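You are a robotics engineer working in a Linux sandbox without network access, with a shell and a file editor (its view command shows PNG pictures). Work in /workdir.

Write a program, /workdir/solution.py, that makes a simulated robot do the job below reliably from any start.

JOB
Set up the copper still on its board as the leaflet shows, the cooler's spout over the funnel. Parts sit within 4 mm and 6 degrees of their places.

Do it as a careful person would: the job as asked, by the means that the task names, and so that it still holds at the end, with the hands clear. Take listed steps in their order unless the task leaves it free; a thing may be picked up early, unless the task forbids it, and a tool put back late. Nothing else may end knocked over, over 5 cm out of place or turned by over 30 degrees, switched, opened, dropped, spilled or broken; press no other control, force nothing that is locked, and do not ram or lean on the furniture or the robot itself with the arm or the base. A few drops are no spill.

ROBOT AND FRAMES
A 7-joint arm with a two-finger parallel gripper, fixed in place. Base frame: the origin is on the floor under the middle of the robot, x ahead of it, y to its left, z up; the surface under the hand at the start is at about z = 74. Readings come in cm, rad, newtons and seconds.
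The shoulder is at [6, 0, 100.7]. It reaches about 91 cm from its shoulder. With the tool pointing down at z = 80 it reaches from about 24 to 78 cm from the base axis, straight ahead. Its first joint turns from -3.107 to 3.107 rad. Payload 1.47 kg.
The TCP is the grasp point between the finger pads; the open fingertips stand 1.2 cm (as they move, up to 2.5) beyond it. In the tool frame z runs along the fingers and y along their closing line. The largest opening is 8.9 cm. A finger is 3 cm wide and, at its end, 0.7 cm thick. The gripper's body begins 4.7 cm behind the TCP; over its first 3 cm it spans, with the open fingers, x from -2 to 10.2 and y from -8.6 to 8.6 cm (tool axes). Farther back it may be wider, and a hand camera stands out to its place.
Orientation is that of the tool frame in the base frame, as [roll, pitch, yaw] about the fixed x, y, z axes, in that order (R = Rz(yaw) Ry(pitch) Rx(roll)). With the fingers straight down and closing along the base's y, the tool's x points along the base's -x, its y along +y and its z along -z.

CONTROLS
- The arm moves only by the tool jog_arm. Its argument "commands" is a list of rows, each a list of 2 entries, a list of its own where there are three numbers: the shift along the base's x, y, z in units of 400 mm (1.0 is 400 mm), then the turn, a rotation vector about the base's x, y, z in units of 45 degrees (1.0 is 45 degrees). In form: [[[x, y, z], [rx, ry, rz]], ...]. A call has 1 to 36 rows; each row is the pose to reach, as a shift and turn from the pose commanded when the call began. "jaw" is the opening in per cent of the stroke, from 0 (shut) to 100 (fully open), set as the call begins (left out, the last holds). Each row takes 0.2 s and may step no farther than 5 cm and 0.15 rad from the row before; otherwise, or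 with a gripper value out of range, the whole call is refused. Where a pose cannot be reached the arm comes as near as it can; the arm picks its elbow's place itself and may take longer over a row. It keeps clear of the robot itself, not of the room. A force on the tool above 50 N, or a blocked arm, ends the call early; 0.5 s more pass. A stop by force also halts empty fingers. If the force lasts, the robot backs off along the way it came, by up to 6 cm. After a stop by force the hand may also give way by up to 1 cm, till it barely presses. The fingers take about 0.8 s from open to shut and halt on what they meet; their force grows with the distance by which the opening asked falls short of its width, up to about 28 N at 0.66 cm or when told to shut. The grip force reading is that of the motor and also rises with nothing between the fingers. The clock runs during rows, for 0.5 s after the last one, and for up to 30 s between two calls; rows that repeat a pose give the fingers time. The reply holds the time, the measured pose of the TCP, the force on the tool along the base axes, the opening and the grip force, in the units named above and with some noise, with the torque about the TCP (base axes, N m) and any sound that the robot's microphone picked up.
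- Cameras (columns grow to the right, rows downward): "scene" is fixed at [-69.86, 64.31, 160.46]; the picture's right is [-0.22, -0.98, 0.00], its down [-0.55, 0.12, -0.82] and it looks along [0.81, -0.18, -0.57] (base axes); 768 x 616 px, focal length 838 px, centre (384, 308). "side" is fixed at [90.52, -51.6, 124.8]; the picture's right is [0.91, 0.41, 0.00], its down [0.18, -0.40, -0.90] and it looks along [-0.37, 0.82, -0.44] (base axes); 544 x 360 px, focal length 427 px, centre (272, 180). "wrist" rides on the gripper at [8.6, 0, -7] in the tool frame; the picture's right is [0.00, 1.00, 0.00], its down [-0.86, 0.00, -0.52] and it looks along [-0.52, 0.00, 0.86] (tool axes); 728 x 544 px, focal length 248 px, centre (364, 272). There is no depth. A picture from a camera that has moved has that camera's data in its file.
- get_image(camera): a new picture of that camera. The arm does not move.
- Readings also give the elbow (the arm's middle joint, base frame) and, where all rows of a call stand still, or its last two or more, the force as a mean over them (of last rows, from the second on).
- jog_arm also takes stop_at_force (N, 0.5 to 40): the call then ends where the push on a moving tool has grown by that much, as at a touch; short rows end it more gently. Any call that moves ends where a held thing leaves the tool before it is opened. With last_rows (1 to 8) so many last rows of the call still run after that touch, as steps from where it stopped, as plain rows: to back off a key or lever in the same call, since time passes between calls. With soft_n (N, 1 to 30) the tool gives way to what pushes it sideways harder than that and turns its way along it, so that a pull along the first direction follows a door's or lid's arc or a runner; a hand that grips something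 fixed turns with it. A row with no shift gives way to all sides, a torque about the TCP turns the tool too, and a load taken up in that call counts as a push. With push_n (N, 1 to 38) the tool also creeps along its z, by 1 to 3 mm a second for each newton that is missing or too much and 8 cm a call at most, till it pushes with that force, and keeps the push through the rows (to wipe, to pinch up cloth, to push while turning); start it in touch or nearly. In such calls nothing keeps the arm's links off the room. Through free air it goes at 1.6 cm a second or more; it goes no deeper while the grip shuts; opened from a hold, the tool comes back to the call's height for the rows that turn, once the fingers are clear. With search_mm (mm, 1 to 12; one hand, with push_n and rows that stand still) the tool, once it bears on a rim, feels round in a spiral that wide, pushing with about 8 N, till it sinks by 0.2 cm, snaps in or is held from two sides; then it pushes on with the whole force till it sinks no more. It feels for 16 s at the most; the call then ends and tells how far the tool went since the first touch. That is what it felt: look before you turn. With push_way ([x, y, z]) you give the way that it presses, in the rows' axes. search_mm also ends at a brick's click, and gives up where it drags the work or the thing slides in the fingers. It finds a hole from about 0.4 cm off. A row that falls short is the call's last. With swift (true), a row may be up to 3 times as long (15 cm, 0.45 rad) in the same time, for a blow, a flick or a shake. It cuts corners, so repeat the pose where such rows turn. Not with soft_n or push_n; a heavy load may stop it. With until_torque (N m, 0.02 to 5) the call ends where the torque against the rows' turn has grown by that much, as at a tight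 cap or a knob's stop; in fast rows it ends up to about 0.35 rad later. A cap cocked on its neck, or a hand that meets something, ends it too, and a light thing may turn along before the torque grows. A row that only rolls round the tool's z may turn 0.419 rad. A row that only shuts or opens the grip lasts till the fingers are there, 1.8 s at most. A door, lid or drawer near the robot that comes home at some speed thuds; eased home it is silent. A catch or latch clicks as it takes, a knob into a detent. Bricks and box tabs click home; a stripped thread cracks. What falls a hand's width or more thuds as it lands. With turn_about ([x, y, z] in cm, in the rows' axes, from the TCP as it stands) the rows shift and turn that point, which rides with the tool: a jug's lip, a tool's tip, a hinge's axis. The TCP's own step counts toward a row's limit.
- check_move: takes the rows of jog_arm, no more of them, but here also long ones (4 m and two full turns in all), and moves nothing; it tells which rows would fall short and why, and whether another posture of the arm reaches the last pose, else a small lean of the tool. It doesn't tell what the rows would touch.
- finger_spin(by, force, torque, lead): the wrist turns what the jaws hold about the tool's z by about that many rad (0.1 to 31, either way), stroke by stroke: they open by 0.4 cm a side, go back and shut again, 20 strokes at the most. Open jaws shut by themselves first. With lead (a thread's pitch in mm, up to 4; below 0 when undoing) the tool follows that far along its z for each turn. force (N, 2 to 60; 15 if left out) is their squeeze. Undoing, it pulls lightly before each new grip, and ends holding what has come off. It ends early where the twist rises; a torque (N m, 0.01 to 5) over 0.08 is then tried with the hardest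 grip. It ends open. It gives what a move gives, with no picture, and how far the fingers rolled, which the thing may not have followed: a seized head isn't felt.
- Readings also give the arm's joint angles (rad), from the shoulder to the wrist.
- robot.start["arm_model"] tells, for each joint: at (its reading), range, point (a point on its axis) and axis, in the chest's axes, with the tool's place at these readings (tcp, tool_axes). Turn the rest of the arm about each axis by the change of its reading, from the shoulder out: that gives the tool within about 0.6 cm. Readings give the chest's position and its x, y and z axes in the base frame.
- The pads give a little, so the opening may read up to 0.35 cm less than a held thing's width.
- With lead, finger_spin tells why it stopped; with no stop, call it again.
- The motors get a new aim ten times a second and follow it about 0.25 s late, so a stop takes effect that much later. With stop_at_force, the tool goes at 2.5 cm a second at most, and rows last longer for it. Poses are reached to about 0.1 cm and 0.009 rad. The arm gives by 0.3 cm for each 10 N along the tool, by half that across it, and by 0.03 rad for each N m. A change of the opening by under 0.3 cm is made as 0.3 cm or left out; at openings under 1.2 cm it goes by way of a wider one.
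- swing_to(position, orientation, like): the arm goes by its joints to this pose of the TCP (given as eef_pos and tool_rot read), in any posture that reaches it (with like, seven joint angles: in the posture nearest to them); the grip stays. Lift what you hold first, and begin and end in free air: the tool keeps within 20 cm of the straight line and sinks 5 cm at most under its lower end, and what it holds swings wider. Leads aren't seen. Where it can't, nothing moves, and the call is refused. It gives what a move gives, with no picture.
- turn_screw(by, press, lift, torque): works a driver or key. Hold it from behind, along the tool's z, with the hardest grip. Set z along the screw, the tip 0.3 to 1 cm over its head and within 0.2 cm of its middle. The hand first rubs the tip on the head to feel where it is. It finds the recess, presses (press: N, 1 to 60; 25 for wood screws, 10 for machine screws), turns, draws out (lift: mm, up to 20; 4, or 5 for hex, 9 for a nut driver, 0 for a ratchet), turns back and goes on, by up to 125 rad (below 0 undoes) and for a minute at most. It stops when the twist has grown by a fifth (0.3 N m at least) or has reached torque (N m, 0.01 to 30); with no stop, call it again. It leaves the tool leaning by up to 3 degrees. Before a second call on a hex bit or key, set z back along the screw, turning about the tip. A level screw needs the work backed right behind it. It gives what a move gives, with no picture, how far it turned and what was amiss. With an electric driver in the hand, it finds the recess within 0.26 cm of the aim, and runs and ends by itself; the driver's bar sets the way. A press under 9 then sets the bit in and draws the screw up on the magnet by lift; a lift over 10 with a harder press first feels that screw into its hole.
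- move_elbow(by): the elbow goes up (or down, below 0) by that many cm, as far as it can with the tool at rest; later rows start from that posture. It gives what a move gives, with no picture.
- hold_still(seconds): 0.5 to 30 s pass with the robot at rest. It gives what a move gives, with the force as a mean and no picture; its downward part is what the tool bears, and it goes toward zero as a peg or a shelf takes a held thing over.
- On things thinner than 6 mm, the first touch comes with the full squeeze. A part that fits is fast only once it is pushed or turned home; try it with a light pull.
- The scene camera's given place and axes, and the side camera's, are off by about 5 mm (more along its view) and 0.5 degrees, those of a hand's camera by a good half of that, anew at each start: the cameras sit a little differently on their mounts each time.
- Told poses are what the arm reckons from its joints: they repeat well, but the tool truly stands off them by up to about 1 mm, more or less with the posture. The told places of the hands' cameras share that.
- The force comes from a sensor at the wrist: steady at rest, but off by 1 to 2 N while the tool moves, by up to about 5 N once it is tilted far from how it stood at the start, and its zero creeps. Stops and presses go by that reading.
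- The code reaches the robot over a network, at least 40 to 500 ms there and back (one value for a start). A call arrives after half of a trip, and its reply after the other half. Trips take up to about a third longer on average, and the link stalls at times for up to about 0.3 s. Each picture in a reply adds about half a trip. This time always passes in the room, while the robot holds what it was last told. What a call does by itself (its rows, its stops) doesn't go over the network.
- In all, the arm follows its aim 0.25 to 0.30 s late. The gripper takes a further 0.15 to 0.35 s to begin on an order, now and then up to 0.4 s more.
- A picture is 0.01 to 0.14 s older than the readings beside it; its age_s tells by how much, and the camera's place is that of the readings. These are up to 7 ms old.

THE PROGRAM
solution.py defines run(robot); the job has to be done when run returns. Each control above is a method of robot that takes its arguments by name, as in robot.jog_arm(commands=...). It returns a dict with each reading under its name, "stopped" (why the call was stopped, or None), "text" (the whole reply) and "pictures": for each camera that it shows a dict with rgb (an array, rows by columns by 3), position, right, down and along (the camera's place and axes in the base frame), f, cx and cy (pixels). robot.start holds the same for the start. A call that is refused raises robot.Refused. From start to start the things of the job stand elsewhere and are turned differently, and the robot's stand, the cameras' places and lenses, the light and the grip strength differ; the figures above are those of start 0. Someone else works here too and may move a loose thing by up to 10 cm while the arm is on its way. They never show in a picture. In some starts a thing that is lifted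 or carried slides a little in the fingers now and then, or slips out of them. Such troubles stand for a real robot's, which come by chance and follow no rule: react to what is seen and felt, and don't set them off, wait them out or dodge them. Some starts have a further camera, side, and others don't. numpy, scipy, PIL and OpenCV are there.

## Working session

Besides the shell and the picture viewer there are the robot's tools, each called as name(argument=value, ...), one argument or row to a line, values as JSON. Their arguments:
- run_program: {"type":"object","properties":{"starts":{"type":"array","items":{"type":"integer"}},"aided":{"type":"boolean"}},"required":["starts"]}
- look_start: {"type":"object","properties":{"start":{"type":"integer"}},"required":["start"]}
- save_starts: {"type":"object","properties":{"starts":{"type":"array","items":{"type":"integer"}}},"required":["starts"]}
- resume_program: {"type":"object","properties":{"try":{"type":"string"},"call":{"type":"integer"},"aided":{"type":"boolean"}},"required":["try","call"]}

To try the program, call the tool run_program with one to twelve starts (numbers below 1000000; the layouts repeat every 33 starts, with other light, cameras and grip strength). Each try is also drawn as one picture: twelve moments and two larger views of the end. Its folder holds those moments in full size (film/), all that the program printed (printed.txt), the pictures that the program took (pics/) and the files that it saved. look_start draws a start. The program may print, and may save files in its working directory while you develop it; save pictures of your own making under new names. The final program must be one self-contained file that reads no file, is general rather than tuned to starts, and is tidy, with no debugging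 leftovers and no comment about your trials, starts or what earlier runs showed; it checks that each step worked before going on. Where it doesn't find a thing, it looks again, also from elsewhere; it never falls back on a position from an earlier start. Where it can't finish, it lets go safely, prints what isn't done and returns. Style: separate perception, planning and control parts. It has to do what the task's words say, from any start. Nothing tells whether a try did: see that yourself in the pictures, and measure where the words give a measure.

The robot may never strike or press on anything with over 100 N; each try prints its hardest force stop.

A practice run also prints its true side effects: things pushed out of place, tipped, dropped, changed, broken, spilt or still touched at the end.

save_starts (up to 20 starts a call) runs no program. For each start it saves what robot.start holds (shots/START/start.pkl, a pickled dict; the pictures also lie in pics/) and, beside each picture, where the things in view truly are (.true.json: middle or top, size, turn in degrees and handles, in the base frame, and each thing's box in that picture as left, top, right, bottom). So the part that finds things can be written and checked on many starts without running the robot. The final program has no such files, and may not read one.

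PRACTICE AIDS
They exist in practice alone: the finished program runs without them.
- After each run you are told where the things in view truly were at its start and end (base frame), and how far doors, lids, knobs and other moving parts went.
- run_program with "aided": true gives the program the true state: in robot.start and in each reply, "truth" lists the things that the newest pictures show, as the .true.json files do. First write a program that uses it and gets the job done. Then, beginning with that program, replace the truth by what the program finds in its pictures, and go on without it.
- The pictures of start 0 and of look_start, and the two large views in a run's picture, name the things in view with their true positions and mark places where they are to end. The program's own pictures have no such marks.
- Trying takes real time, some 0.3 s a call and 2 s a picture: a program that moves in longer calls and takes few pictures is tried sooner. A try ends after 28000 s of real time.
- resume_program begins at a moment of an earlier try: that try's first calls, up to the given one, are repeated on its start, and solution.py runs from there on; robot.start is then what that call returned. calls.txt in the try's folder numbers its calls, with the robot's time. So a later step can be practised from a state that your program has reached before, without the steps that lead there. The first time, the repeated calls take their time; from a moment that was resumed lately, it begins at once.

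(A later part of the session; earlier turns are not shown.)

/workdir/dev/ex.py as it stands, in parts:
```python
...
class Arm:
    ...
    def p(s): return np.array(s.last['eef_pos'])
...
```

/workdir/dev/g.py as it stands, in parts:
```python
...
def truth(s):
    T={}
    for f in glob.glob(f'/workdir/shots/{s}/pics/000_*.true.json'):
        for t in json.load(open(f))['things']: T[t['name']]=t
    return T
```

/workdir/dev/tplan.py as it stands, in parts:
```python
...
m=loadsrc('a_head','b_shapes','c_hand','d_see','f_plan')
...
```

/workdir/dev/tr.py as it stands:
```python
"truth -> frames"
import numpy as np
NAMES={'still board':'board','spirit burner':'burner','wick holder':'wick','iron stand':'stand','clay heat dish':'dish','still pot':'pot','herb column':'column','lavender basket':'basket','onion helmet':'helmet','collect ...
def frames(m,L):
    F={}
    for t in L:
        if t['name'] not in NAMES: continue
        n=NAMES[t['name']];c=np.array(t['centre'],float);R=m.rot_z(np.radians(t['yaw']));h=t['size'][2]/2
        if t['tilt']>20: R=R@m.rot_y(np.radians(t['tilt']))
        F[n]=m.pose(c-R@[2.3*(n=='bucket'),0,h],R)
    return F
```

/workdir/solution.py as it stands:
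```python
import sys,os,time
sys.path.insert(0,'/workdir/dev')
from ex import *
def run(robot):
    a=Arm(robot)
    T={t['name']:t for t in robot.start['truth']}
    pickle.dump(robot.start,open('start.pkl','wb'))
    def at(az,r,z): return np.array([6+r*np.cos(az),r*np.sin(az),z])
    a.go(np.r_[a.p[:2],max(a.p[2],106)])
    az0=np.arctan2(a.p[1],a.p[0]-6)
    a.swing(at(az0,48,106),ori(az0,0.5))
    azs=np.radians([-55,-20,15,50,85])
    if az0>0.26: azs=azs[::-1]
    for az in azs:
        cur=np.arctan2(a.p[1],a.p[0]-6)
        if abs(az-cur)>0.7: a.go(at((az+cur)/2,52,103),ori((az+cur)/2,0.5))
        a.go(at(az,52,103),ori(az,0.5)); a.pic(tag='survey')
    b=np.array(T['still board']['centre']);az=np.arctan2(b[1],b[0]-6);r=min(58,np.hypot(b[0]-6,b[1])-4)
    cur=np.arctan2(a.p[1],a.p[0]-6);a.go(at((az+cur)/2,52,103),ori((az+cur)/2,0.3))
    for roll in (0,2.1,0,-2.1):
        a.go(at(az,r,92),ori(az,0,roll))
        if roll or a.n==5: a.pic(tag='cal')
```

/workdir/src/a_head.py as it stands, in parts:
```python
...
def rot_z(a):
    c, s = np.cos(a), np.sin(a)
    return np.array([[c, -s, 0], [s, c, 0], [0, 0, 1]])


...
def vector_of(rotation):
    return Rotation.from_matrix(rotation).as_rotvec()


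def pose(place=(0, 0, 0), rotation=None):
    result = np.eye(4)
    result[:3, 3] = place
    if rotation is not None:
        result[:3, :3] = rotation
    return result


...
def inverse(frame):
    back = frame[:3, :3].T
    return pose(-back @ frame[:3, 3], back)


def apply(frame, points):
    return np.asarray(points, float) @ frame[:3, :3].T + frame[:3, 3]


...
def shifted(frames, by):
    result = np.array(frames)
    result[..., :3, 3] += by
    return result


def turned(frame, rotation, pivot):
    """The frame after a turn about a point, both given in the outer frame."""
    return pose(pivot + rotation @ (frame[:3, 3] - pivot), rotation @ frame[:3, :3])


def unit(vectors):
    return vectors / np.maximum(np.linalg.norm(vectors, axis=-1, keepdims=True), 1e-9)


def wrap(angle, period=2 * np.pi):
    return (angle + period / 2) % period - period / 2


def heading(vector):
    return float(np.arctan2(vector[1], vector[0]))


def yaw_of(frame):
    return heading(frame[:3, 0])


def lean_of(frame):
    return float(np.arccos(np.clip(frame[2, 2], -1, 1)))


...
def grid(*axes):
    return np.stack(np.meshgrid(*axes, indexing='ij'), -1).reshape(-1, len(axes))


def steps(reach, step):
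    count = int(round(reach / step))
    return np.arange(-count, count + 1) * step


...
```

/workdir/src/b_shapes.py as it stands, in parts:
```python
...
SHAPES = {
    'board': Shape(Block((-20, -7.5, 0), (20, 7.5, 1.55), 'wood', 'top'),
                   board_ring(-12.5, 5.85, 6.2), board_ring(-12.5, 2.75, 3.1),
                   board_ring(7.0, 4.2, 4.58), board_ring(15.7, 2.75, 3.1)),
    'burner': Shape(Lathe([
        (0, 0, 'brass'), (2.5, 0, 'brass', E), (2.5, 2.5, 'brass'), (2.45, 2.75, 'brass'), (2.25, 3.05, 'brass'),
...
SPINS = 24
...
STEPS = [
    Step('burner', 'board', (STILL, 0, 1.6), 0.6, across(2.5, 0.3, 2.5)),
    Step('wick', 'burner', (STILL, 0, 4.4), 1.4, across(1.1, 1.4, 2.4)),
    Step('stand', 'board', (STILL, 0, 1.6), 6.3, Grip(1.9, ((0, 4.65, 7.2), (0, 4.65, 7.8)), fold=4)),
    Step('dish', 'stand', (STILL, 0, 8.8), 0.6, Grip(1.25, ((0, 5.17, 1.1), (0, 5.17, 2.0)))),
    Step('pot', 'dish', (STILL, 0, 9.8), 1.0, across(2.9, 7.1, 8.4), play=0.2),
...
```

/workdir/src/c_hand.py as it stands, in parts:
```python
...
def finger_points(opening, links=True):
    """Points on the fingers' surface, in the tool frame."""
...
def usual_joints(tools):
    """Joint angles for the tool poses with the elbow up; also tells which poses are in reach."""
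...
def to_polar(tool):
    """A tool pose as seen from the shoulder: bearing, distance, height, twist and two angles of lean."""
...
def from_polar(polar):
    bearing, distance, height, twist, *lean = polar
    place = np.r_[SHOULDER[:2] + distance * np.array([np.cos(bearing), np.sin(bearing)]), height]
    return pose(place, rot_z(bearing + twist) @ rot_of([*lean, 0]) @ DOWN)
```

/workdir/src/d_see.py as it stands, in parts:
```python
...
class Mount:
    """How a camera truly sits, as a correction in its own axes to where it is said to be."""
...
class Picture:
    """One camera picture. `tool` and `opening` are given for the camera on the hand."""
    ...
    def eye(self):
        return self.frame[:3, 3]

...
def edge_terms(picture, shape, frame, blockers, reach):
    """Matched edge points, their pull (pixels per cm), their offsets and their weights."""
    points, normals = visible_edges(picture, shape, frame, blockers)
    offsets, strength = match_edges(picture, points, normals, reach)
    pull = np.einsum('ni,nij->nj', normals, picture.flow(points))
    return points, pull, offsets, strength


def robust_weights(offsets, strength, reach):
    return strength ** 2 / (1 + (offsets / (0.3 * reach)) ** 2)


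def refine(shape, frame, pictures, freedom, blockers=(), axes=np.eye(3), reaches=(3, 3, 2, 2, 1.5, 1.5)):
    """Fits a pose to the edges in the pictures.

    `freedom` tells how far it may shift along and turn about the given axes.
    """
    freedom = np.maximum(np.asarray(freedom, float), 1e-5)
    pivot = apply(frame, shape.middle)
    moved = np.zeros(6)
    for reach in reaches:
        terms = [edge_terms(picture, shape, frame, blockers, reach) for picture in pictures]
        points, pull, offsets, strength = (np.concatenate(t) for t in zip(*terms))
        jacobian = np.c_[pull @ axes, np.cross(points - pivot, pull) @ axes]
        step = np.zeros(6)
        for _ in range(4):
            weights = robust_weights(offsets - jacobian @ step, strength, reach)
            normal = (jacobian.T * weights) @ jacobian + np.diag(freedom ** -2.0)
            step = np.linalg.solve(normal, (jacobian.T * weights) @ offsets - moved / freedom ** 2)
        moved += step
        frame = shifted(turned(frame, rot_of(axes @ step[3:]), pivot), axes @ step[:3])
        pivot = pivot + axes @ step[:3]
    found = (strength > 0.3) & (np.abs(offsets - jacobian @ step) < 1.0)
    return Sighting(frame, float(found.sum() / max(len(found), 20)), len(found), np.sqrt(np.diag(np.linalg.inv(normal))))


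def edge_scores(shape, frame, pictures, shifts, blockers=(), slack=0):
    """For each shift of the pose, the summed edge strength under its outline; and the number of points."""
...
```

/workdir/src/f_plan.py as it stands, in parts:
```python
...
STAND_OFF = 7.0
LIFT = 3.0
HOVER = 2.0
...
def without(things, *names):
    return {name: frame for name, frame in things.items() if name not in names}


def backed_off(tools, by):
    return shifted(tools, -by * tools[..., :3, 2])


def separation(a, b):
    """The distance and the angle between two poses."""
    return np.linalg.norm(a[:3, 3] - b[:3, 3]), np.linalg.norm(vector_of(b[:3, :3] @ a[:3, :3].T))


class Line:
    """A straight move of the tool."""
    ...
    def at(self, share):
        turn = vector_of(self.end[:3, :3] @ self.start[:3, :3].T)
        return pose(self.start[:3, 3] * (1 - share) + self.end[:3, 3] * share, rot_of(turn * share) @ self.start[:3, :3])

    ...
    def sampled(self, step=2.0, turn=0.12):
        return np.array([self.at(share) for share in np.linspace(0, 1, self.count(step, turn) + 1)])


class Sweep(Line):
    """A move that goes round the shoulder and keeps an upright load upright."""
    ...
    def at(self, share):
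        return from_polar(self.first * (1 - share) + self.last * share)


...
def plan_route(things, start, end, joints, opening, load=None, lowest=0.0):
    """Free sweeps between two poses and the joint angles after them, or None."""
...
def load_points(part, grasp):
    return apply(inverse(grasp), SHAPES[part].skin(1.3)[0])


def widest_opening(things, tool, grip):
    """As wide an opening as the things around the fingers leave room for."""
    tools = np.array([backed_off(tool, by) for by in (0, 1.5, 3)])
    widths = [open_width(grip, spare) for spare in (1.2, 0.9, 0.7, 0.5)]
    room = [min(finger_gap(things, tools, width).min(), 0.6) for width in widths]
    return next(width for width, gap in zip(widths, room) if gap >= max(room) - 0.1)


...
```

View /workdir/shots/32/pics/000_scene.png

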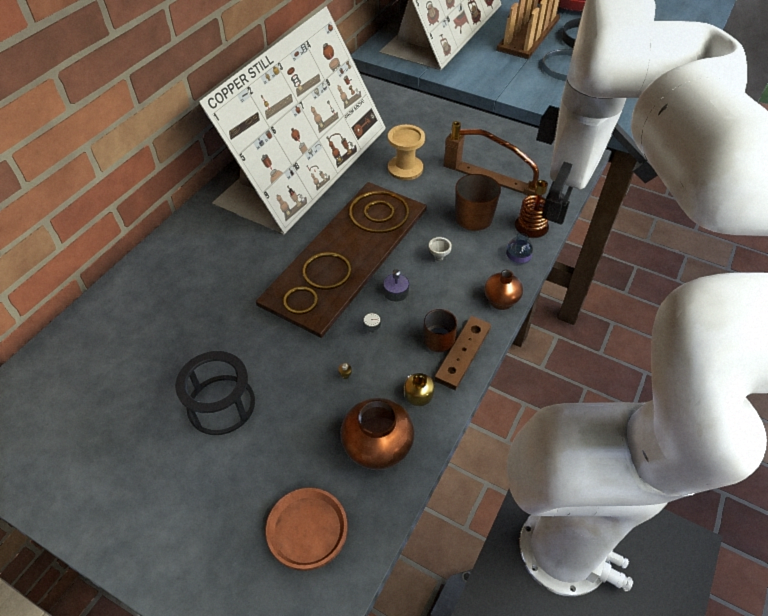

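```bash
cd /workdir && python3 - <<'E'
s=open('src/d_see.py').read()
s=s.replace('''def refine(shape, frame, pictures, freedom, blockers=(), axes=np.eye(3), reaches=(3, 3, 2, 2, 1.5, 1.5)):''','''def refine(shape, frame, pictures, freedom, blockers=(), axes=np.eye(3), pivot=None, reaches=(3, 3, 2, 2, 1.5, 1.5)):''')
s=s.replace('''    `freedom` tells how far it may shift along and turn about the given axes.''','''    `freedom` tells how far it may shift along the axes and turn about them; `pivot` is a point of the shape.''')
s=s.replace("    pivot = apply(frame, shape.middle)\n    moved","    pivot = apply(frame, shape.middle if pivot is None else pivot)\n    moved")
s+='''

def best_apart(places, scores, count, apart):
    """The indices of the best scores whose places lie apart from each other."""
    scores, chosen = np.array(scores, float), []
    while len(chosen) < count and np.isfinite(scores).any():
        chosen.append(int(np.argmax(scores)))
        scores[np.linalg.norm(places - places[chosen[-1]], axis=1) < apart] = -np.inf
    return chosen


def track(shape, frame, pictures, shifts, freedom, blockers=(), **options):
    """The best fit of a thing that may have been shifted by any of `shifts`."""
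    scores = edge_scores(shape, frame, pictures, shifts, blockers, slack=2)[0]
    fits = [refine(shape, frame, pictures, freedom, blockers, **options)]
    for index in best_apart(shifts, scores, 2, 0.4):
        if np.linalg.norm(frame[:3, 3] + shifts[index] - fits[0].frame[:3, 3]) > 0.15:
            fits.append(refine(shape, shifted(frame, shifts[index]), pictures, freedom, blockers, **options))
    return max(fits, key=lambda fit: fit.support + 0.03 * (fit is fits[0]))


def calibrate(things, pictures, mount):
    """Fits the camera's mount and the places of the standing things together; returns the places."""
    names = [name for name in things if name not in ('leaflet', 'cradle') and lean_of(things[name]) < 0.05]
    things = dict(things)
    for reach in (4, 3, 3, 2, 1.5):
        normal = np.diag(np.r_[[0.4 ** -2] * 3, [0.008 ** -2] * 3, np.ones(3 * len(names))])
        pull_sum = np.r_[-normal.diagonal()[:6] * mount.error, np.zeros(3 * len(names))]
        for index, name in enumerate(names):
            columns = np.r_[0:6, 6 + 3 * index:9 + 3 * index]
            for picture in pictures:
                if np.linalg.norm(picture.eye - things[name][:3, 3]) > 45:
                    continue
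                points, pull, offsets, strength = edge_terms(picture, SHAPES[name], things[name], blockers_of(things, name), reach)
                axes = picture.frame[:3, :3]
                jacobian = np.c_[-pull @ axes, -np.cross(points - picture.eye, pull) @ axes,
                                 pull[:, :2], np.cross(points - things[name][:3, 3], pull)[:, 2] * has_yaw(name)]
                weighted = jacobian.T * robust_weights(offsets, strength, reach)
                normal[np.ix_(columns, columns)] += weighted @ jacobian
                pull_sum[columns] += weighted @ offsets
        step = np.linalg.solve(normal, pull_sum)
        mount.error = mount.error + step[:6]
        for name, (x, y, yaw) in zip(names, step[6:].reshape(-1, 3)):
            things[name] = shifted(turned(things[name], rot_z(yaw), things[name][:3, 3]), [x, y, 0])
    return things


def blockers_of(things, name):
    """The things that may hide a part of this one."""
    place = things[name][:3, 3]
    return [(SHAPES[other], frame) for other, frame in things.items()
            if other not in (name, 'leaflet') and np.linalg.norm(frame[:2, 3] - place[:2]) < SHAPES[name].size + SHAPES[other].size + 12]
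'''
open('src/d_see.py','w').write(s)
s=open('src/b_shapes.py').read()
s+='''STEP_OF = {step.part: step for step in STEPS}


def has_yaw(name):
    return name not in STEP_OF or STEP_OF[name].grip.fold < SPINS
'''
open('src/b_shapes.py','w').write(s)
s=open('src/f_plan.py').read()
s+='''

def seat_of(step, things):
    """Where a part has to go, given where the things under it truly are."""
    board = things['board']
    seat = board @ pose(step.place)
    if step.part == 'pipe':
        head, foot = apply(things['helmet'], [0, 0, 7.4]), apply(things['coil'], [0, 0, 11.6])
        return pose(np.r_[(head + foot)[:2] / 2, seat[2, 3]], rot_z(heading(foot - head)))
    if step.base != 'board':
        socket = apply(things[step.base], np.subtract(step.place, STEP_OF[step.base].place))
        off = (socket - seat[:3, 3])[:2]
        seat[:2, 3] += unit(off) * max(0.0, np.linalg.norm(off) - step.play)
    return seat
'''
open('src/f_plan.py','w').write(s)
E
cat > src/e_find.py <<'E'


class Watch:
    """Keeps track of where the things are."""

    def __init__(self):
        self.mount = Mount()
        self.things = {}

    def follow(self, name, pictures, reach=1.2):
        """Fits a thing near where it was last seen, resting as it was."""
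        frame = self.things[name]
        tipped = 0.08 * (lean_of(frame) > 0.05)
        freedom = [0.3, 0.3, 0.02 + tipped, tipped, tipped, 0.1 * (has_yaw(name) or tipped > 0)]
        shifts = grid(steps(reach, 0.2), steps(reach, 0.2), [0])
        return track(SHAPES[name], frame, pictures, shifts, freedom, blockers_of(self.things, name))

    def in_hand(self, step, picture, grasp):
        """Fits the held part, which the pads hold to their plane."""
        self.things[step.part] = frame = picture.tool @ inverse(grasp)
        axes, loose = picture.tool[:3, :3], step.grip.pinch or step.grip.spins == 1
        shifts = grid(steps(0.6, 0.2), [0], np.arange(-0.4, 1.7, 0.2)) @ axes.T
        freedom = [0.3, 0.08 if step.grip.pinch else 0.03, 0.3, 0.08 if loose else 0.008, 0.06, 0.05 if loose else 0.008]
        return track(SHAPES[step.part], frame, [picture], shifts, freedom, axes=axes, pivot=np.mean(step.grip.band, axis=0))

    def settle(self, name, picture):
        """Corrects a thing's place by a little, if the picture shows enough of it."""
        freedom = [0.04, 0.04, 0.01, 0, 0, 0.003 * has_yaw(name)]
        fit = refine(SHAPES[name], self.things[name], [picture], freedom, blockers_of(self.things, name))
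        if fit.count > 25 and fit.support > 0.45:
            self.things[name] = fit.frame
        return fit
E
cat > src/g_control.py <<'E'


# ======================================================================================
# Control
# ======================================================================================

TOUCH = 4.0


class Setback(Exception):
    """A move did not do what it was meant to do."""


class Arm:
    """The robot's controls, in poses and cm."""

    def __init__(self, robot):
        self.robot, self.reading = robot, robot.start

    @property
    def tool(self):
        return pose(self.reading['eef_pos'], Rotation.from_euler('xyz', self.reading['tool_rot']).as_matrix())

    @property
    def joints(self):
        return np.array(self.reading['joint angles'])

    @property
    def opening(self):
        return self.reading['opening']

    def jog(self, tools, **options):
        """Passes through the poses, one to a row; returns why it stopped early, if it did."""
        for first in range(0, len(tools), 36):
            now = self.tool
            rows = [[((tool[:3, 3] - now[:3, 3]) / 40).tolist(),
                     (vector_of(tool[:3, :3] @ now[:3, :3].T) / (np.pi / 4)).tolist()] for tool in tools[first:first + 36]]
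            self.reading = self.robot.jog_arm(commands=rows, **options)
            if self.reading['stopped']:
                return self.reading['stopped']
        return None

    def glide(self, leg, step=4.2, turn=0.125):
        """Runs along a leg, starting and stopping gently."""
        count = leg.count(step, turn) + 2
        speeds = np.minimum(1, 0.35 * np.minimum(np.arange(count) + 1, count - np.arange(count)))
        stopped = self.jog([leg.at(share) for share in np.cumsum(speeds) / speeds.sum()])
        if stopped or separation(self.tool, leg.end)[0] > 1.0:
            raise Setback(f'the arm did not get through ({stopped})')

    def move_to(self, tool, step=2.0):
        self.glide(Line(self.tool, tool), step, 0.08)

    def feel_to(self, tool, step, force=TOUCH):
        """Moves until it is there or touches something; tells whether it stopped on the way."""
        return self.jog(Line(self.tool, tool).sampled(step, 0.03)[1:], stop_at_force=force) is not None

    def swing_to(self, tool):
        """Goes to a pose in free air with the elbow up and the wrist untwisted."""
        angles = Rotation.from_matrix(tool[:3, :3]).as_euler('xyz')
        self.reading = self.robot.swing_to(position=tool[:3, 3].tolist(), orientation=angles.tolist(),
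                                           like=usual_joints(tool[None])[0][0].tolist())

    def set_opening(self, opening):
        self.jog([self.tool], jaw=float(np.clip(100 * opening / FULL_OPENING, 0, 100)))

    def photo(self, mount):
        raw = self.robot.get_image(camera='wrist')['pictures']['wrist']
        return Picture(raw, mount, self.tool, self.opening)


class Job:
    """Builds the still, step by step."""

    def __init__(self, robot):
        self.arm, self.watch = Arm(robot), Watch()

    @property
    def things(self):
        return self.watch.things

    def photo(self):
        return self.arm.photo(self.watch.mount)

    def travel(self, goal, things, load=None, lowest=0.0):
        way = plan_route(things, self.arm.tool, goal, self.arm.joints, self.arm.opening, load, lowest)
        if way is None:
            raise Setback('there is no free way')
        for leg in way[0]:
            self.arm.glide(leg, *(() if load is None else (3.0, 0.1)))

    def survey(self):
        arm = self.arm
        arm.move_to(shifted(arm.tool, UP * max(0, 107 - arm.tool[2, 3])), 4.0)
        bearing = to_polar(arm.tool)[0]
        arm.swing_to(from_polar([bearing, 48, 107, 0, 0, -0.5]))
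        middle = self.watch.board_bearing()
        side = 1 if bearing < middle else -1
        pictures = []
        for offset, distance in ((-0.65, 54), (0, 54), (0.65, 54), (0.5, 36), (-0.5, 36)):
            arm.glide(Sweep(arm.tool, from_polar([middle + side * offset, distance, 104, 0, 0, -0.42])))
            pictures.append(self.photo())
        self.watch.find_all(pictures)
        for twist in (1.9, -1.9):
            self.travel(from_polar([middle, 48, 95, twist, 0, 0]), self.things)
            pictures.append(self.photo())
        self.watch.things = calibrate(self.things, pictures, self.watch.mount)

    def take(self, step, seat, rise):
        """Takes a part so that it can be set down at `seat`; returns the transfer."""
        arm, part = self.arm, step.part
        transfer = plan_transfer(step, self.things, seat, rise, arm.tool, arm.joints)
        if transfer is None:
            raise Setback(f'the {part} cannot be reached')
        arm.set_opening(transfer.opening)
        for leg in transfer.route:
            arm.glide(leg)
        sighting = self.watch.follow(part, [self.photo()])
        if sighting.support < 0.35:
            raise Setback(f'the {part} has moved')
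        self.things[part] = sighting.frame
        pick = sighting.frame @ transfer.grasp
        arm.move_to(backed_off(pick, 4.0))
        if arm.feel_to(pick, 0.4) and separation(arm.tool, pick)[0] > 0.3:
            arm.move_to(backed_off(pick, STAND_OFF))
            raise Setback(f'something is in the way of the {part}')
        self.watch.settle(part, self.photo())
        arm.move_to(self.things[part] @ transfer.grasp)
        arm.set_opening(0)
        if abs(arm.opening - step.grip.width + 0.1) > 0.6:
            arm.set_opening(transfer.opening)
            arm.move_to(backed_off(pick, STAND_OFF))
            raise Setback(f'the fingers missed the {part}')
        arm.move_to(shifted(arm.tool, LIFT * UP), 0.7)
        return transfer

    def line_up(self, step, transfer, rise):
        """Looks at the held part and its seat until it hangs right over it; returns the tool's pose for the seat."""
        arm = self.arm
        for _ in range(3):
            picture = self.photo()
            sighting = self.watch.in_hand(step, picture, transfer.grasp)
            spin = inverse(seat_of(step, self.things))[:3, :3] @ (transfer.place @ inverse(transfer.grasp))[:3, :3]
            if sighting.support > 0.3:
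                self.things[step.part] = sighting.frame
                transfer.grasp = inverse(sighting.frame) @ picture.tool
            for base in ('helmet', 'coil') if step.part == 'pipe' else (step.base,):
                self.watch.settle(base, picture)
            transfer.place = seat_of(step, self.things) @ pose(rotation=spin) @ transfer.grasp
            hover = shifted(transfer.place, rise * UP)
            distance, angle = separation(arm.tool, hover)
            arm.move_to(hover)
            if distance < 0.5 and angle < 0.05:
                break
        return transfer.place

    def install(self, step):
        arm, part, rise = self.arm, step.part, step.entry + HOVER
        transfer = self.take(step, seat_of(step, self.things), rise)
        others = without(self.things, part)
        self.travel(shifted(transfer.place, rise * UP), others, load_points(part, transfer.grasp))
        place = self.line_up(step, transfer, rise)
        if not arm.feel_to(shifted(place, (min(step.entry, 1.6) + 0.4) * UP), 0.4):
            arm.feel_to(shifted(place, -0.8 * UP), 0.1, 3.0)
        self.things[part] = arm.tool @ inverse(transfer.grasp)
        self.note('touch', part, arm.tool[2, 3] - place[2, 3])
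        arm.set_opening(widest_opening(others, arm.tool, step.grip))
        arm.move_to(backed_off(arm.tool, STAND_OFF), 1.2)
        picture = self.photo()
        self.things[part] = pose(self.things[part][:3, 3], (place @ inverse(transfer.grasp))[:3, :3])
        self.things[part] = self.watch.follow(part, [picture], 0.4).frame

    def run(self):
        self.survey()
        for step in STEPS:
            for _ in range(3):
                try:
                    self.install(step)
                    break
                except Setback as setback:
                    print(setback)
                    self.recover(step)


def run(robot):
    Job(robot).run()
E
cat > dev/hooks.py <<'E'


# ---- dev hooks ----
import sys,os,pickle,time
sys.path.insert(0,'/workdir/dev')
import tr as _tr
np.set_printoptions(suppress=True,linewidth=200,precision=2)
class _M: pass
_m=_M();_m.rot_z,_m.rot_y,_m.pose=rot_z,rot_y,pose
D=_M();D.truth={};D.raw={};D.n=0;D.calls=0;D.t0=time.time();D.job=None
def _truth(L):
    if L:
        D.truth.update(_tr.frames(_m,L));D.raw.update({_tr.NAMES.get(t['name'],t['name']):t for t in L})
def _err(name,frame):
    if name not in D.raw: return ''
    t=D.raw[name];c=apply(frame,[2.3*(name=='bucket'),0,t['size'][2]/2])
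    return 'err %s lean %.1f/%s'%(c-t['centre'],np.degrees(lean_of(frame)),t['tilt'])+(' dyaw %.1f'%np.degrees(wrap(yaw_of(frame)-np.radians(t['yaw']),np.pi/2 if name=='stand' else 2*np.pi)) if has_yaw(name) else '')
class _Robot:
    def __init__(s,r): s.r=r;s.start=r.start;s.Refused=r.Refused;_truth(r.start.get('truth'));pickle.dump(r.start,open('start.pkl','wb'))
    def __getattr__(s,k):
        f=getattr(s.r,k)
        def g(**kw):
            D.calls+=1
            o=f(**kw);_truth(o.get('truth'))
            if k=='get_image':
                a=D.job.arm;p=dict(o['pictures'][kw['camera']]);p.update(tcp=a.tool[:3,3],R=a.tool[:3,:3],q=a.joints,opening=a.opening,truth=o.get('truth'),things=dict(D.job.things),mount=D.job.watch.mount.error.copy(),call=D.calls)
                p['rgb']=cv2.imencode('.png',p['rgb'])[1]
                pickle.dump(p,open('p%03d.pkl'%D.n,'wb'));print(' [pic %d call %d %ds]'%(D.n,D.calls,time.time()-D.t0));D.n+=1
            elif o['stopped'] or 'jaw' in kw or 'stop_at_force' in kw or 'heard' in o['text'] or 'sound' in o['text']:
                print('  call',D.calls,k,{a:round(b,1) for a,b in kw.items() if a in('jaw','stop_at_force')},'->',np.array(o['eef_pos']),'F',np.array(o['force']),'open',o['opening'],o['grasp_force'],o['stopped'] or '',*[l for l in o['text'].split('\n') if 'sound' in l or 'heard' in l])
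            return o
        return g
def _wrapfit(name):
    f=getattr(Watch,name)
    def g(s,what,*a,**k):
        n=getattr(what,'part',what);before=s.things.get(n);r=f(s,what,*a,**k)
        if name=='in_hand': before=s.things[n]
        print('  %s %s sup %.2f n %d moved %s %.1fdeg doubt %s'%(name,n,r.support,r.count,r.frame[:3,3]-before[:3,3],np.degrees(separation(r.frame,before)[1]),r.doubt[:3]),_err(n,r.frame));return r
    setattr(Watch,name,g)
for _n in('follow','in_hand','settle'): _wrapfit(_n)
_pt=plan_transfer
def plan_transfer(step,*a,**k):
    t=time.time();r=_pt(step,*a,**k)
    print('== %s call %d'%(step.part,D.calls),*(() if r is None else('tilt %.0f'%np.degrees(np.arccos(-r.grasp[2,2])),to_polar(r.pick),to_polar(r.place),'low %.2f'%apply(r.grasp,finger_points(step.grip.width))[:,2].min())),'%.1fs'%(time.time()-t));return r
def run(robot):
    D.job=Job(_Robot(robot));D.job.run()
E
cat > dev/truthhooks.py <<'E'
Watch.board_bearing=lambda s:heading(D.truth['board'][:3,3]-SHOULDER)
def _fa(s,pictures):
    s.things=dict(D.truth);s.things['cradle']=s.things['pipe'].copy()
Watch.find_all=_fa
Job.note=lambda s,*a:print('  NOTE',*a)
def _rec(s,step):
    s.arm.set_opening(max(s.arm.opening,3));s.arm.move_to(shifted(s.arm.tool,5*UP));s.photo();s.things[step.part]=D.truth[step.part]
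Job.recover=_rec
_cal=calibrate
def calibrate(t,p,m):
    r=_cal(t,p,m);print('mount',m.error[:3],np.degrees(m.error[3:]))
    for n in r: print('  ',n,_err(n,r[n]))
    return r
E
cat > build.sh <<'E'
#!/bin/bash
# usage: build.sh [extra dev files...]
cd /workdir; cat src/[a-z]_*.py "$@" > solution.py; python3 -m py_compile solution.py && rm -rf __pycache__
E
chmod +x build.sh; ./build.sh dev/hooks.py dev/truthhooks.py
```

```text
(no output)
```

run_program(
  starts=[5],
  aided=true,
)

```text
start 5: the program crashed; ended at 414 s after 239 calls; force stops 0; side effects: none; picture: runs/008_start5/film.png
truly, at the start (base frame, cm): still board middle [56.5, -14.0, 75.1], turned -90.0 degrees; spirit burner middle [42.4, 0.5, 76.1], turned 107.0 degrees; wick holder middle [62.2, 21.6, 75.7], turned -101.0 degrees; iron stand middle [77.1, 3.6, 77.9], turned 104.0 degrees; clay heat dish middle [49.3, 32.2, 75.0], turned -85.0 degrees; still pot middle [38.6, 11.4, 78.2], turned -3.0 degrees; herb column middle [38.6, -9.5, 76.9], turned -87.0 degrees; lavender basket middle [41.7, -18.9, 77.0], turned -179.0 degrees; onion helmet middle [43.1, -27.7, 77.7], turned 176.0 degrees; collecting flask middle [33.4, -24.9, 76.8], turned 85.0 degrees; enamel funnel middle [29.3, 1.2, 75.9], turned 97.0 degrees; cooler pedestal middle [65.7, -41.9, 78.6], turned -68.0 degrees; cooler bucket middle [45.6, -44.3, 78.3], turned -97.0 degrees; cooling coil middle [31.0, -35.7, 79.8], turned -109.0 degrees; swan neck pipe middle [47.2, -56.0, 80.1], turned 180.0 degrees; dial thermometer middle [33.1, -17.8, 75.7], turned -96.0 degrees
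truly, at the end (base frame, cm): still board middle [56.2, -19.7, 75.1], turned -90.0 degrees; spirit burner middle [56.2, -7.0, 77.7], turned 150.0 degrees; wick holder middle [56.2, -6.9, 80.1], turned -120.0 degrees; iron stand middle [56.2, -7.3, 79.5], turned 89.0 degrees; clay heat dish middle [56.3, 3.4, 75.9], turned -130.0 degrees; still pot middle [52.2, 37.2, 78.2], turned -37.0 degrees; herb column middle [56.1, 8.7, 78.7], turned -75.0 degrees; lavender basket middle [56.1, 1.9, 79.3], turned -154.0 degrees; onion helmet middle [54.7, 3.3, 82.4], turned -175.0 degrees; collecting flask middle [56.3, -28.9, 78.8], turned 90.0 degrees; enamel funnel middle [56.0, -24.8, 77.5], turned 40.0 degrees; cooler pedestal middle [37.2, -14.1, 78.0], turned -12.0 degrees; cooler bucket middle [45.4, -44.6, 78.3], turned -100.0 degrees; cooling coil middle [31.0, -35.7, 79.8], turned -109.0 degrees; swan neck pipe middle [47.2, -56.0, 80.1], turned 180.0 degrees; dial thermometer middle [26.8, -18.4, 75.7], turned -79.0 degrees
ow 6.81 0.9s
  call 225 jog_arm {'jaw': 100.0} -> [ 57.   -29.35  92.73] F [ 0.1 -0.4 -0.1] open 8.88 0.0 
 [pic 50 call 228 575s]
  follow pedestal sup 0.77 n 282 moved [ 0.49 -0.91 -0.04] 0.0deg doubt [0.01 0.01 0.02] err [ 0.16  0.06 -0.04] lean 0.0/0
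  call 230 jog_arm {'stop_at_force': 4.0} -> [ 66.26 -42.78  82.43] F [ 0.2 -0.3 -0.3] open 8.88 0.2 
 [pic 51 call 231 581s]
  settle pedestal sup 0.81 n 415 moved [ 0.07  0.02 -0.03] 0.0deg doubt [0.01 0.01 0.01] err [ 0.23  0.08 -0.08] lean 0.0/0
  call 233 jog_arm {'jaw': 0.0} -> [ 66.39 -42.79  82.71] F [ 0.4 -3.2  1.7] open 7.96 27.6 
the arm did not get through (None)
  call 238 jog_arm {'jaw': 89.6} -> [ 57.   -20.8   87.84] F [ 0.4 -0.2 -0.1] open 7.99 0.1 
Traceback (most recent call last):
  File "solution.py", line 1357, in run
    self.install(step)
    ~~~~~~~~~~~~^^^^^^
  File "solution.py", line 1340, in install
    self.travel(shifted(transfer.place, rise * UP), others, load_points(part, transfer.grasp))
    ~~~~~~~~~~~^^^^^^^^^^^^^^^^^^^^^^^^^^^^^^^^^^^^^^^^^^^^^^^^^^^^^^^^^^^^^^^^^^^^^^^^^^^^^^^
  File "solution.py", line 1269, in travel
    self.arm.glide(leg, *(() if load is None else (3.0, 0.1)))
    ~~~~~~~~~~~~~~^^^^^^^^^^^^^^^^^^^^^^^^^^^^^^^^^^^^^^^^^^^^
  File "solution.py", line 1228, in glide
    raise Setback(f'the arm did not get through ({stopped})')
<run_path>.Setback: the arm did not get through (None)

During handling of the above exception, another exception occurred:

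Traceback (most recent call last):
  File "solution.py", line 1411, in run
    D.job=Job(_Robot(robot));D.job.run()
                             ~~~~~~~~~^^
  File "solution.py", line 1361, in run
    self.recover(step)
    ~~~~~~~~~~~~^^^^^^
  File "solution.py", line 1418, in _rec
    s.arm.set_opening(max(s.arm.opening,3));s.arm.move_to(shifted(s.arm.tool,5*UP));s.photo();s.things[step.part]=D.truth[step.part]
                                            ~~~~~~~~~~~~~^^^^^^^^^^^^^^^^^^^^^^^^^^
  File "solution.py", line 1231, in move_to
    self.glide(Line(self.tool, tool), step, 0.08)
    ~~~~~~~~~~^^^^^^^^^^^^^^^^^^^^^^^^^^^^^^^^^^^
  File "solution.py", line 1228, in glide
    raise Setback(f'the arm did not get through ({stopped})')
<run_path>.Setback: the arm did not get through (None)
```

```bash
cd /workdir; cut -c1-190 runs/008_start5/printed.txt | head -120
```

```text
 [pic 0 call 4 6s]
 [pic 1 call 6 10s]
 [pic 2 call 8 14s]
 [pic 3 call 10 17s]
 [pic 4 call 12 20s]
 [pic 5 call 14 25s]
 [pic 6 call 16 32s]
mount [ 0.06  0.04 -0.31] [-0.03  0.13  0.06]
   board err [ 0.08 -0.02  0.  ] lean 0.0/0 dyaw -0.2
   burner err [0.01 0.11 0.  ] lean 0.0/0
   wick err [-0.12  0.04  0.  ] lean 0.0/0
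   stand err [0.41 0.06 0.  ] lean 0.0/0 dyaw -0.2
   dish err [-0.05 -0.1   0.  ] lean 0.0/0
   pot err [-0.05  0.07  0.  ] lean 0.0/0
   column err [-0.01 -0.08  0.  ] lean 0.0/0
   basket err [-0.04  0.01  0.  ] lean 0.0/0
   helmet err [-0.03  0.07  0.  ] lean 0.0/0
   flask err [-0.    0.02  0.  ] lean 0.0/0
   funnel err [-0.09  0.05  0.  ] lean 0.0/0
   pedestal err [0.07 0.08 0.  ] lean 0.0/0
   bucket err [0.07 0.02 0.  ] lean 0.0/0 dyaw -0.0
   coil err [0.03 0.1  0.  ] lean 0.0/0
   pipe err [0.03 0.11 0.  ] lean 0.0/0 dyaw 0.4
   thermometer err [-0.06 -0.1   0.  ] lean 0.0/0
   cradle 
== burner call 16 tilt 0 [ 0.02 36.42 77.41 -0.77  0.    0.  ] [-0.03 50.64 79.01  0.03  0.    0.  ] low 1.15 0.9s
  call 17 jog_arm {'jaw': 83.3} -> [ 52.24 -12.85  94.97] F [ 0.  -0.1  0. ] open 7.4 0.1 
 [pic 7 call 20 45s]
  follow burner sup 0.70 n 133 moved [ 0.33 -0.03 -0.01] 0.0deg doubt [0.02 0.02 0.02] err [ 0.34  0.08 -0.01] lean 0.0/0
  call 22 jog_arm {'stop_at_force': 4.0} -> [42.77  0.56 77.36] F [ 0.  -0.1  0. ] open 7.4 0.0 
 [pic 8 call 23 51s]
  settle burner sup 0.63 n 207 moved [ 0.09 -0.02 -0.01] 0.0deg doubt [0.01 0.01 0.01] err [ 0.44  0.06 -0.02] lean 0.0/0
  call 25 jog_arm {'jaw': 0.0} -> [42.85  0.61 77.42] F [-0.1 -0.2 -0.1] open 5.0 27.7 
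 [pic 9 call 30 70s]
  in_hand burner sup 0.43 n 159 moved [-0.73  0.06 -0.69] 0.4deg doubt [0.05 0.01 0.04] err [-0.46  0.04 -0.71] lean 0.6/1
  settle board sup 0.77 n 304 moved [ 0.05  0.18 -0.02] 0.3deg doubt [0.01 0.01 0.01] err [ 0.12  0.17 -0.02] lean 0.0/0 dyaw 0.1
 [pic 10 call 32 75s]
  in_hand burner sup 0.88 n 160 moved [0.42 0.12 0.51] 1.7deg doubt [0.02 0.01 0.02] err [-0.    0.17 -0.22] lean 1.8/0
  settle board sup 0.88 n 320 moved [ 0.02  0.02 -0.01] 0.1deg doubt [0.01 0.01 0.01] err [ 0.14  0.18 -0.03] lean 0.0/0 dyaw 0.2
 [pic 11 call 34 79s]
  in_hand burner sup 0.90 n 160 moved [-0.01  0.02 -0.02] 0.1deg doubt [0.02 0.01 0.02] err [ 0.01  0.24 -0.21] lean 0.1/1
  settle board sup 0.88 n 304 moved [-0.01  0.01 -0.01] 0.0deg doubt [0.01 0.01 0.01] err [ 0.13  0.19 -0.04] lean 0.0/0 dyaw 0.1
  call 36 jog_arm {'stop_at_force': 4.0} -> [56.86 -1.52 80.25] F [ 0.1  0.1 -0.7] open 5.0 28.1 
  call 37 jog_arm {'stop_at_force': 3.0} -> [56.81 -1.45 79.07] F [ 0.1 -0.1  0.1] open 5.0 27.8 stopped in row 14: the force on the tool changed by as much as was asked; the commanded pose 
  NOTE touch burner -0.12333927304398173
  call 38 jog_arm {'jaw': 83.3} -> [56.81 -1.45 79.07] F [ 0.1 -0.1 -0.1] open 7.4 0.0 
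 [pic 12 call 40 96s]
  follow burner sup 0.83 n 119 moved [ 0.09 -0.03  0.  ] 0.0deg doubt [0.02 0.01 0.02] err [ 0.1   0.15 -0.16] lean 0.0/0
== wick call 40 tilt 0 [ 0.37 60.11 78.1  -0.04  0.    0.  ] [-0.02 50.71 82.51  0.03 -0.    0.  ] low 1.65 6.0s
  call 41 jog_arm {'jaw': 51.8} -> [56.55 -1.59 86.05] F [ 0.2 -0.1  0. ] open 4.59 0.0 
 [pic 13 call 45 115s]
  follow wick sup 0.66 n 93 moved [ 0.19  0.18 -0.  ] 0.0deg doubt [0.02 0.02 0.02] err [ 0.07  0.22 -0.  ] lean 0.0/0
  call 47 jog_arm {'stop_at_force': 4.0} -> [62.31 21.88 78.21] F [-0.2 -0.2  0. ] open 4.59 0.1 
 [pic 14 call 48 121s]
  settle wick sup 0.76 n 137 moved [ 0.03  0.04 -0.  ] 0.0deg doubt [0.02 0.01 0.01] err [ 0.1   0.26 -0.01] lean 0.0/0
  call 50 jog_arm {'jaw': 0.0} -> [62.26 21.79 78.03] F [0.1 0.  0.3] open 2.18 28.0 
 [pic 15 call 54 135s]
  in_hand wick sup 0.24 n 92 moved [0.29 0.   0.3 ] 1.0deg doubt [0.15 0.02 0.18] err [0.36 0.01 0.19] lean 1.0/0
  settle burner sup 0.81 n 114 moved [ 0.02  0.01 -0.  ] 0.0deg doubt [0.01 0.01 0.01] err [ 0.11  0.16 -0.16] lean 0.0/0
  call 56 jog_arm {'stop_at_force': 4.0} -> [56.73 -1.27 84.29] F [ 0.  -0.1 -0.2] open 2.18 27.6 
  call 57 jog_arm {'stop_at_force': 3.0} -> [56.74 -1.29 82.42] F [-0.2 -0.1  0.4] open 2.18 27.6 stopped in row 22: the force on the tool changed by as much as was asked; the commanded pose
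  NOTE touch wick -0.09025957281967578
  call 58 jog_arm {'jaw': 51.8} -> [56.74 -1.29 82.42] F [0.  0.  0.2] open 4.55 0.1 
 [pic 16 call 60 152s]
  follow wick sup 0.74 n 86 moved [-0.03  0.18 -0.  ] 0.0deg doubt [0.02 0.02 0.02] err [ 0.09  0.19 -0.08] lean 0.0/0
== stand call 60 tilt 0 [ 0.11 69.7  82.1   0.39  0.    0.  ] [ 0.06 49.49 83.66  0.2  -0.    0.  ] low 5.60 0.3s
  call 61 jog_arm {'jaw': 48.4} -> [56.75 -1.27 89.37] F [-0.1 -0.1  0. ] open 4.29 0.0 
 [pic 17 call 65 161s]
  follow stand sup 0.89 n 741 moved [-0.43  0.08 -0.05] 0.6deg doubt [0.01 0.01 0.01] err [-0.03  0.14 -0.05] lean 0.0/0 dyaw 0.4
  call 67 jog_arm {'stop_at_force': 4.0} -> [74.8   7.82 82.  ] F [ 0.  -0.1 -0.1] open 4.29 0.1 
 [pic 18 call 68 172s]
  settle stand sup 0.84 n 888 moved [-0.01  0.04 -0.04] 0.1deg doubt [0.   0.01 0.01] err [-0.03  0.17 -0.09] lean 0.0/0 dyaw 0.4
  call 70 jog_arm {'jaw': 0.0} -> [74.81  7.84 82.03] F [ 1.  -1.4  0. ] open 1.78 28.5 
 [pic 19 call 75 193s]
  in_hand stand sup 0.84 n 874 moved [ 0.04  0.32 -0.15] 2.1deg doubt [0.01 0.01 0.01] err [-0.02  0.21 -0.13] lean 0.1/0 dyaw -0.1
  settle board sup 0.84 n 400 moved [-0.09 -0.06  0.  ] 0.1deg doubt [0.01 0.01 0.01] err [ 0.04  0.13 -0.03] lean 0.0/0 dyaw 0.2
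  call 77 jog_arm {'stop_at_force': 4.0} -> [55.42  2.85 85.82] F [ 0.1  0.  -4.1] open 1.78 27.2 
  call 78 jog_arm {'stop_at_force': 3.0} -> [55.36  2.87 83.69] F [ 0.4 -0.2 -2.7] open 1.78 28.0 stopped in row 24: the force on the tool changed by as much as was asked; the commanded pose
  NOTE touch stand -0.108550874107749
  call 79 jog_arm {'jaw': 48.4} -> [55.36  2.87 83.7 ] F [0.1 0.  0. ] open 4.33 0.0 
 [pic 20 call 81 225s]
  follow stand sup 0.83 n 732 moved [-0.02 -0.02  0.  ] 0.4deg doubt [0.01 0.01 0.01] err [-0.03  0.17 -0.12] lean 0.0/0 dyaw 0.7
== dish call 81 tilt 0 [ 0.73 54.25 77.64 -0.12  0.    0.  ] [ 0.07 50.58 86.41 -0.07 -0.    0.  ] low 1.15 1.1s
  call 82 jog_arm {'jaw': 41.1} -> [55.39  2.91 90.73] F [ 0.   0.  -0.2] open 3.63 0.1 
 [pic 21 call 86 240s]
  follow dish sup 0.92 n 391 moved [-0.    0.25 -0.05] 0.0deg doubt [0.01 0.01 0.01] err [-0.05  0.15 -0.05] lean 0.0/0
  call 88 jog_arm {'stop_at_force': 4.0} -> [46.35 36.6  77.62] F [ 0.2 -0.4  0. ] open 3.63 0.0 
 [pic 22 call 89 246s]
  settle dish sup 0.93 n 463 moved [ 0.02  0.04 -0.02] 0.0deg doubt [0.   0.01 0.01] err [-0.03  0.19 -0.07] lean 0.0/0
  call 91 jog_arm {'jaw': 0.0} -> [46.26 36.56 77.62] F [-0.3 -0.1  1.3] open 1.04 28.0 
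  call 94 jog_arm {} -> [56.45  3.7  89.52] F [ 0.  -0.3 -0.1] open 0.0 20.1 stopped in row 15: the held thing left the tool; the commanded pose is now the measured one
the arm did not get through (stopped in row 15: the held thing left the tool; the commanded pose is now the measured one)
  call 95 jog_arm {'jaw': 33.8} -> [56.46  3.7  89.53] F [-0.1 -0.2 -0.2] open 3.0 0.0 
 [pic 23 call 97 269s]
== dish call 97 0.4s
the dish cannot be reached
  call 98 jog_arm {'jaw': 33.8} -> [56.37  3.72 94.5 ] F [ 0.1 -0.4 -0.2] open 3.0 0.0 
 [pic 24 call 100 273s]
== dish call 100 0.4s
the dish cannot be reached
  call 101 jog_arm {'jaw': 33.8} -> [56.44  3.73 99.53] F [ 0.1 -0.4 -0.2] open 3.0 0.0 
 [pic 25 call 103 278s]
== pot call 103 tilt 0 [ 0.34 34.51 83.32 -0.13  0.    0.  ] [ 0.06 50.3  93.09 -0.05 -0.    0.  ] low 7.20 0.4s
  call 104 jog_arm {'jaw': 92.3} -> [ 56.41   3.68 104.54] F [ 0.1 -0.3 -0.1] open 8.21 0.0 
 [pic 26 call 107 286s]
  follow pot sup 0.78 n 255 moved [ 0.09  0.16 -0.03] 0.0deg doubt [0.01 0.01 0.02] err [ 0.04  0.23 -0.03] lean 0.0/0
  call 109 jog_arm {'stop_at_force': 4.0} -> [38.71 11.66 83.31] F [ 0.2 -0.3  0.2] open 8.21 0.1 
 [pic 27 call 110 291s]
  settle pot sup 0.79 n 329 moved [ 0.06  0.02 -0.02] 0.0deg doubt [0.01 0.01 0.01] err [ 0.1   0.24 -0.05] lean 0.0/0
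  call 112 jog_arm {'jaw': 0.0} -> [38.69 11.61 83.41] F [ 0.5 -0.1  3.2] open 6.03 27.8 
 [pic 28 call 117 309s]
  in_hand pot sup 0.45 n 258 moved [ 0.03  0.14 -0.06] 1.0deg doubt [0.02 0.01 0.02] err [0.12 0.06 0.08] lean 0.9/1
  settle dish sup 0.44 n 85 moved [ 0.04  0.03 -0.  ] 0.0deg doubt [0.03 0.03 0.01] err [ 0.04  0.03 -0.  ] lean 0.0/15
  call 119 jog_arm {'stop_at_force': 4.0} -> [56.33  2.87 94.52] F [ 0.2 -0.2 -2.9] open 6.03 27.6 
  call 120 jog_arm {'stop_at_force': 3.0} -> [56.34  2.94 92.72] F [-0.2 -0.3 -1.8] open 6.03 27.8 stopped in row 22: the force on the tool changed by as much as was asked; the commanded pos
  NOTE touch pot -0.43135356299808336
  call 121 jog_arm {'jaw': 92.3} -> [56.34  2.94 92.73] F [ 0.3 -0.4 -0.1] open 8.21 0.1 
 [pic 29 call 123 329s]
  follow pot sup 0.11 n 254 moved [ 0.   -0.04  0.  ] 0.0deg doubt [0.05 0.04 0.02] err [  4.05 -34.31   9.34] lean 0.0/0
== column call 123 tilt 0 [-0.29 33.97 79.52  0.08  0.    0.  ] [ 0.06 50.33 96.59 -0.05 -0.    0.  ] low 3.40 0.6s
```

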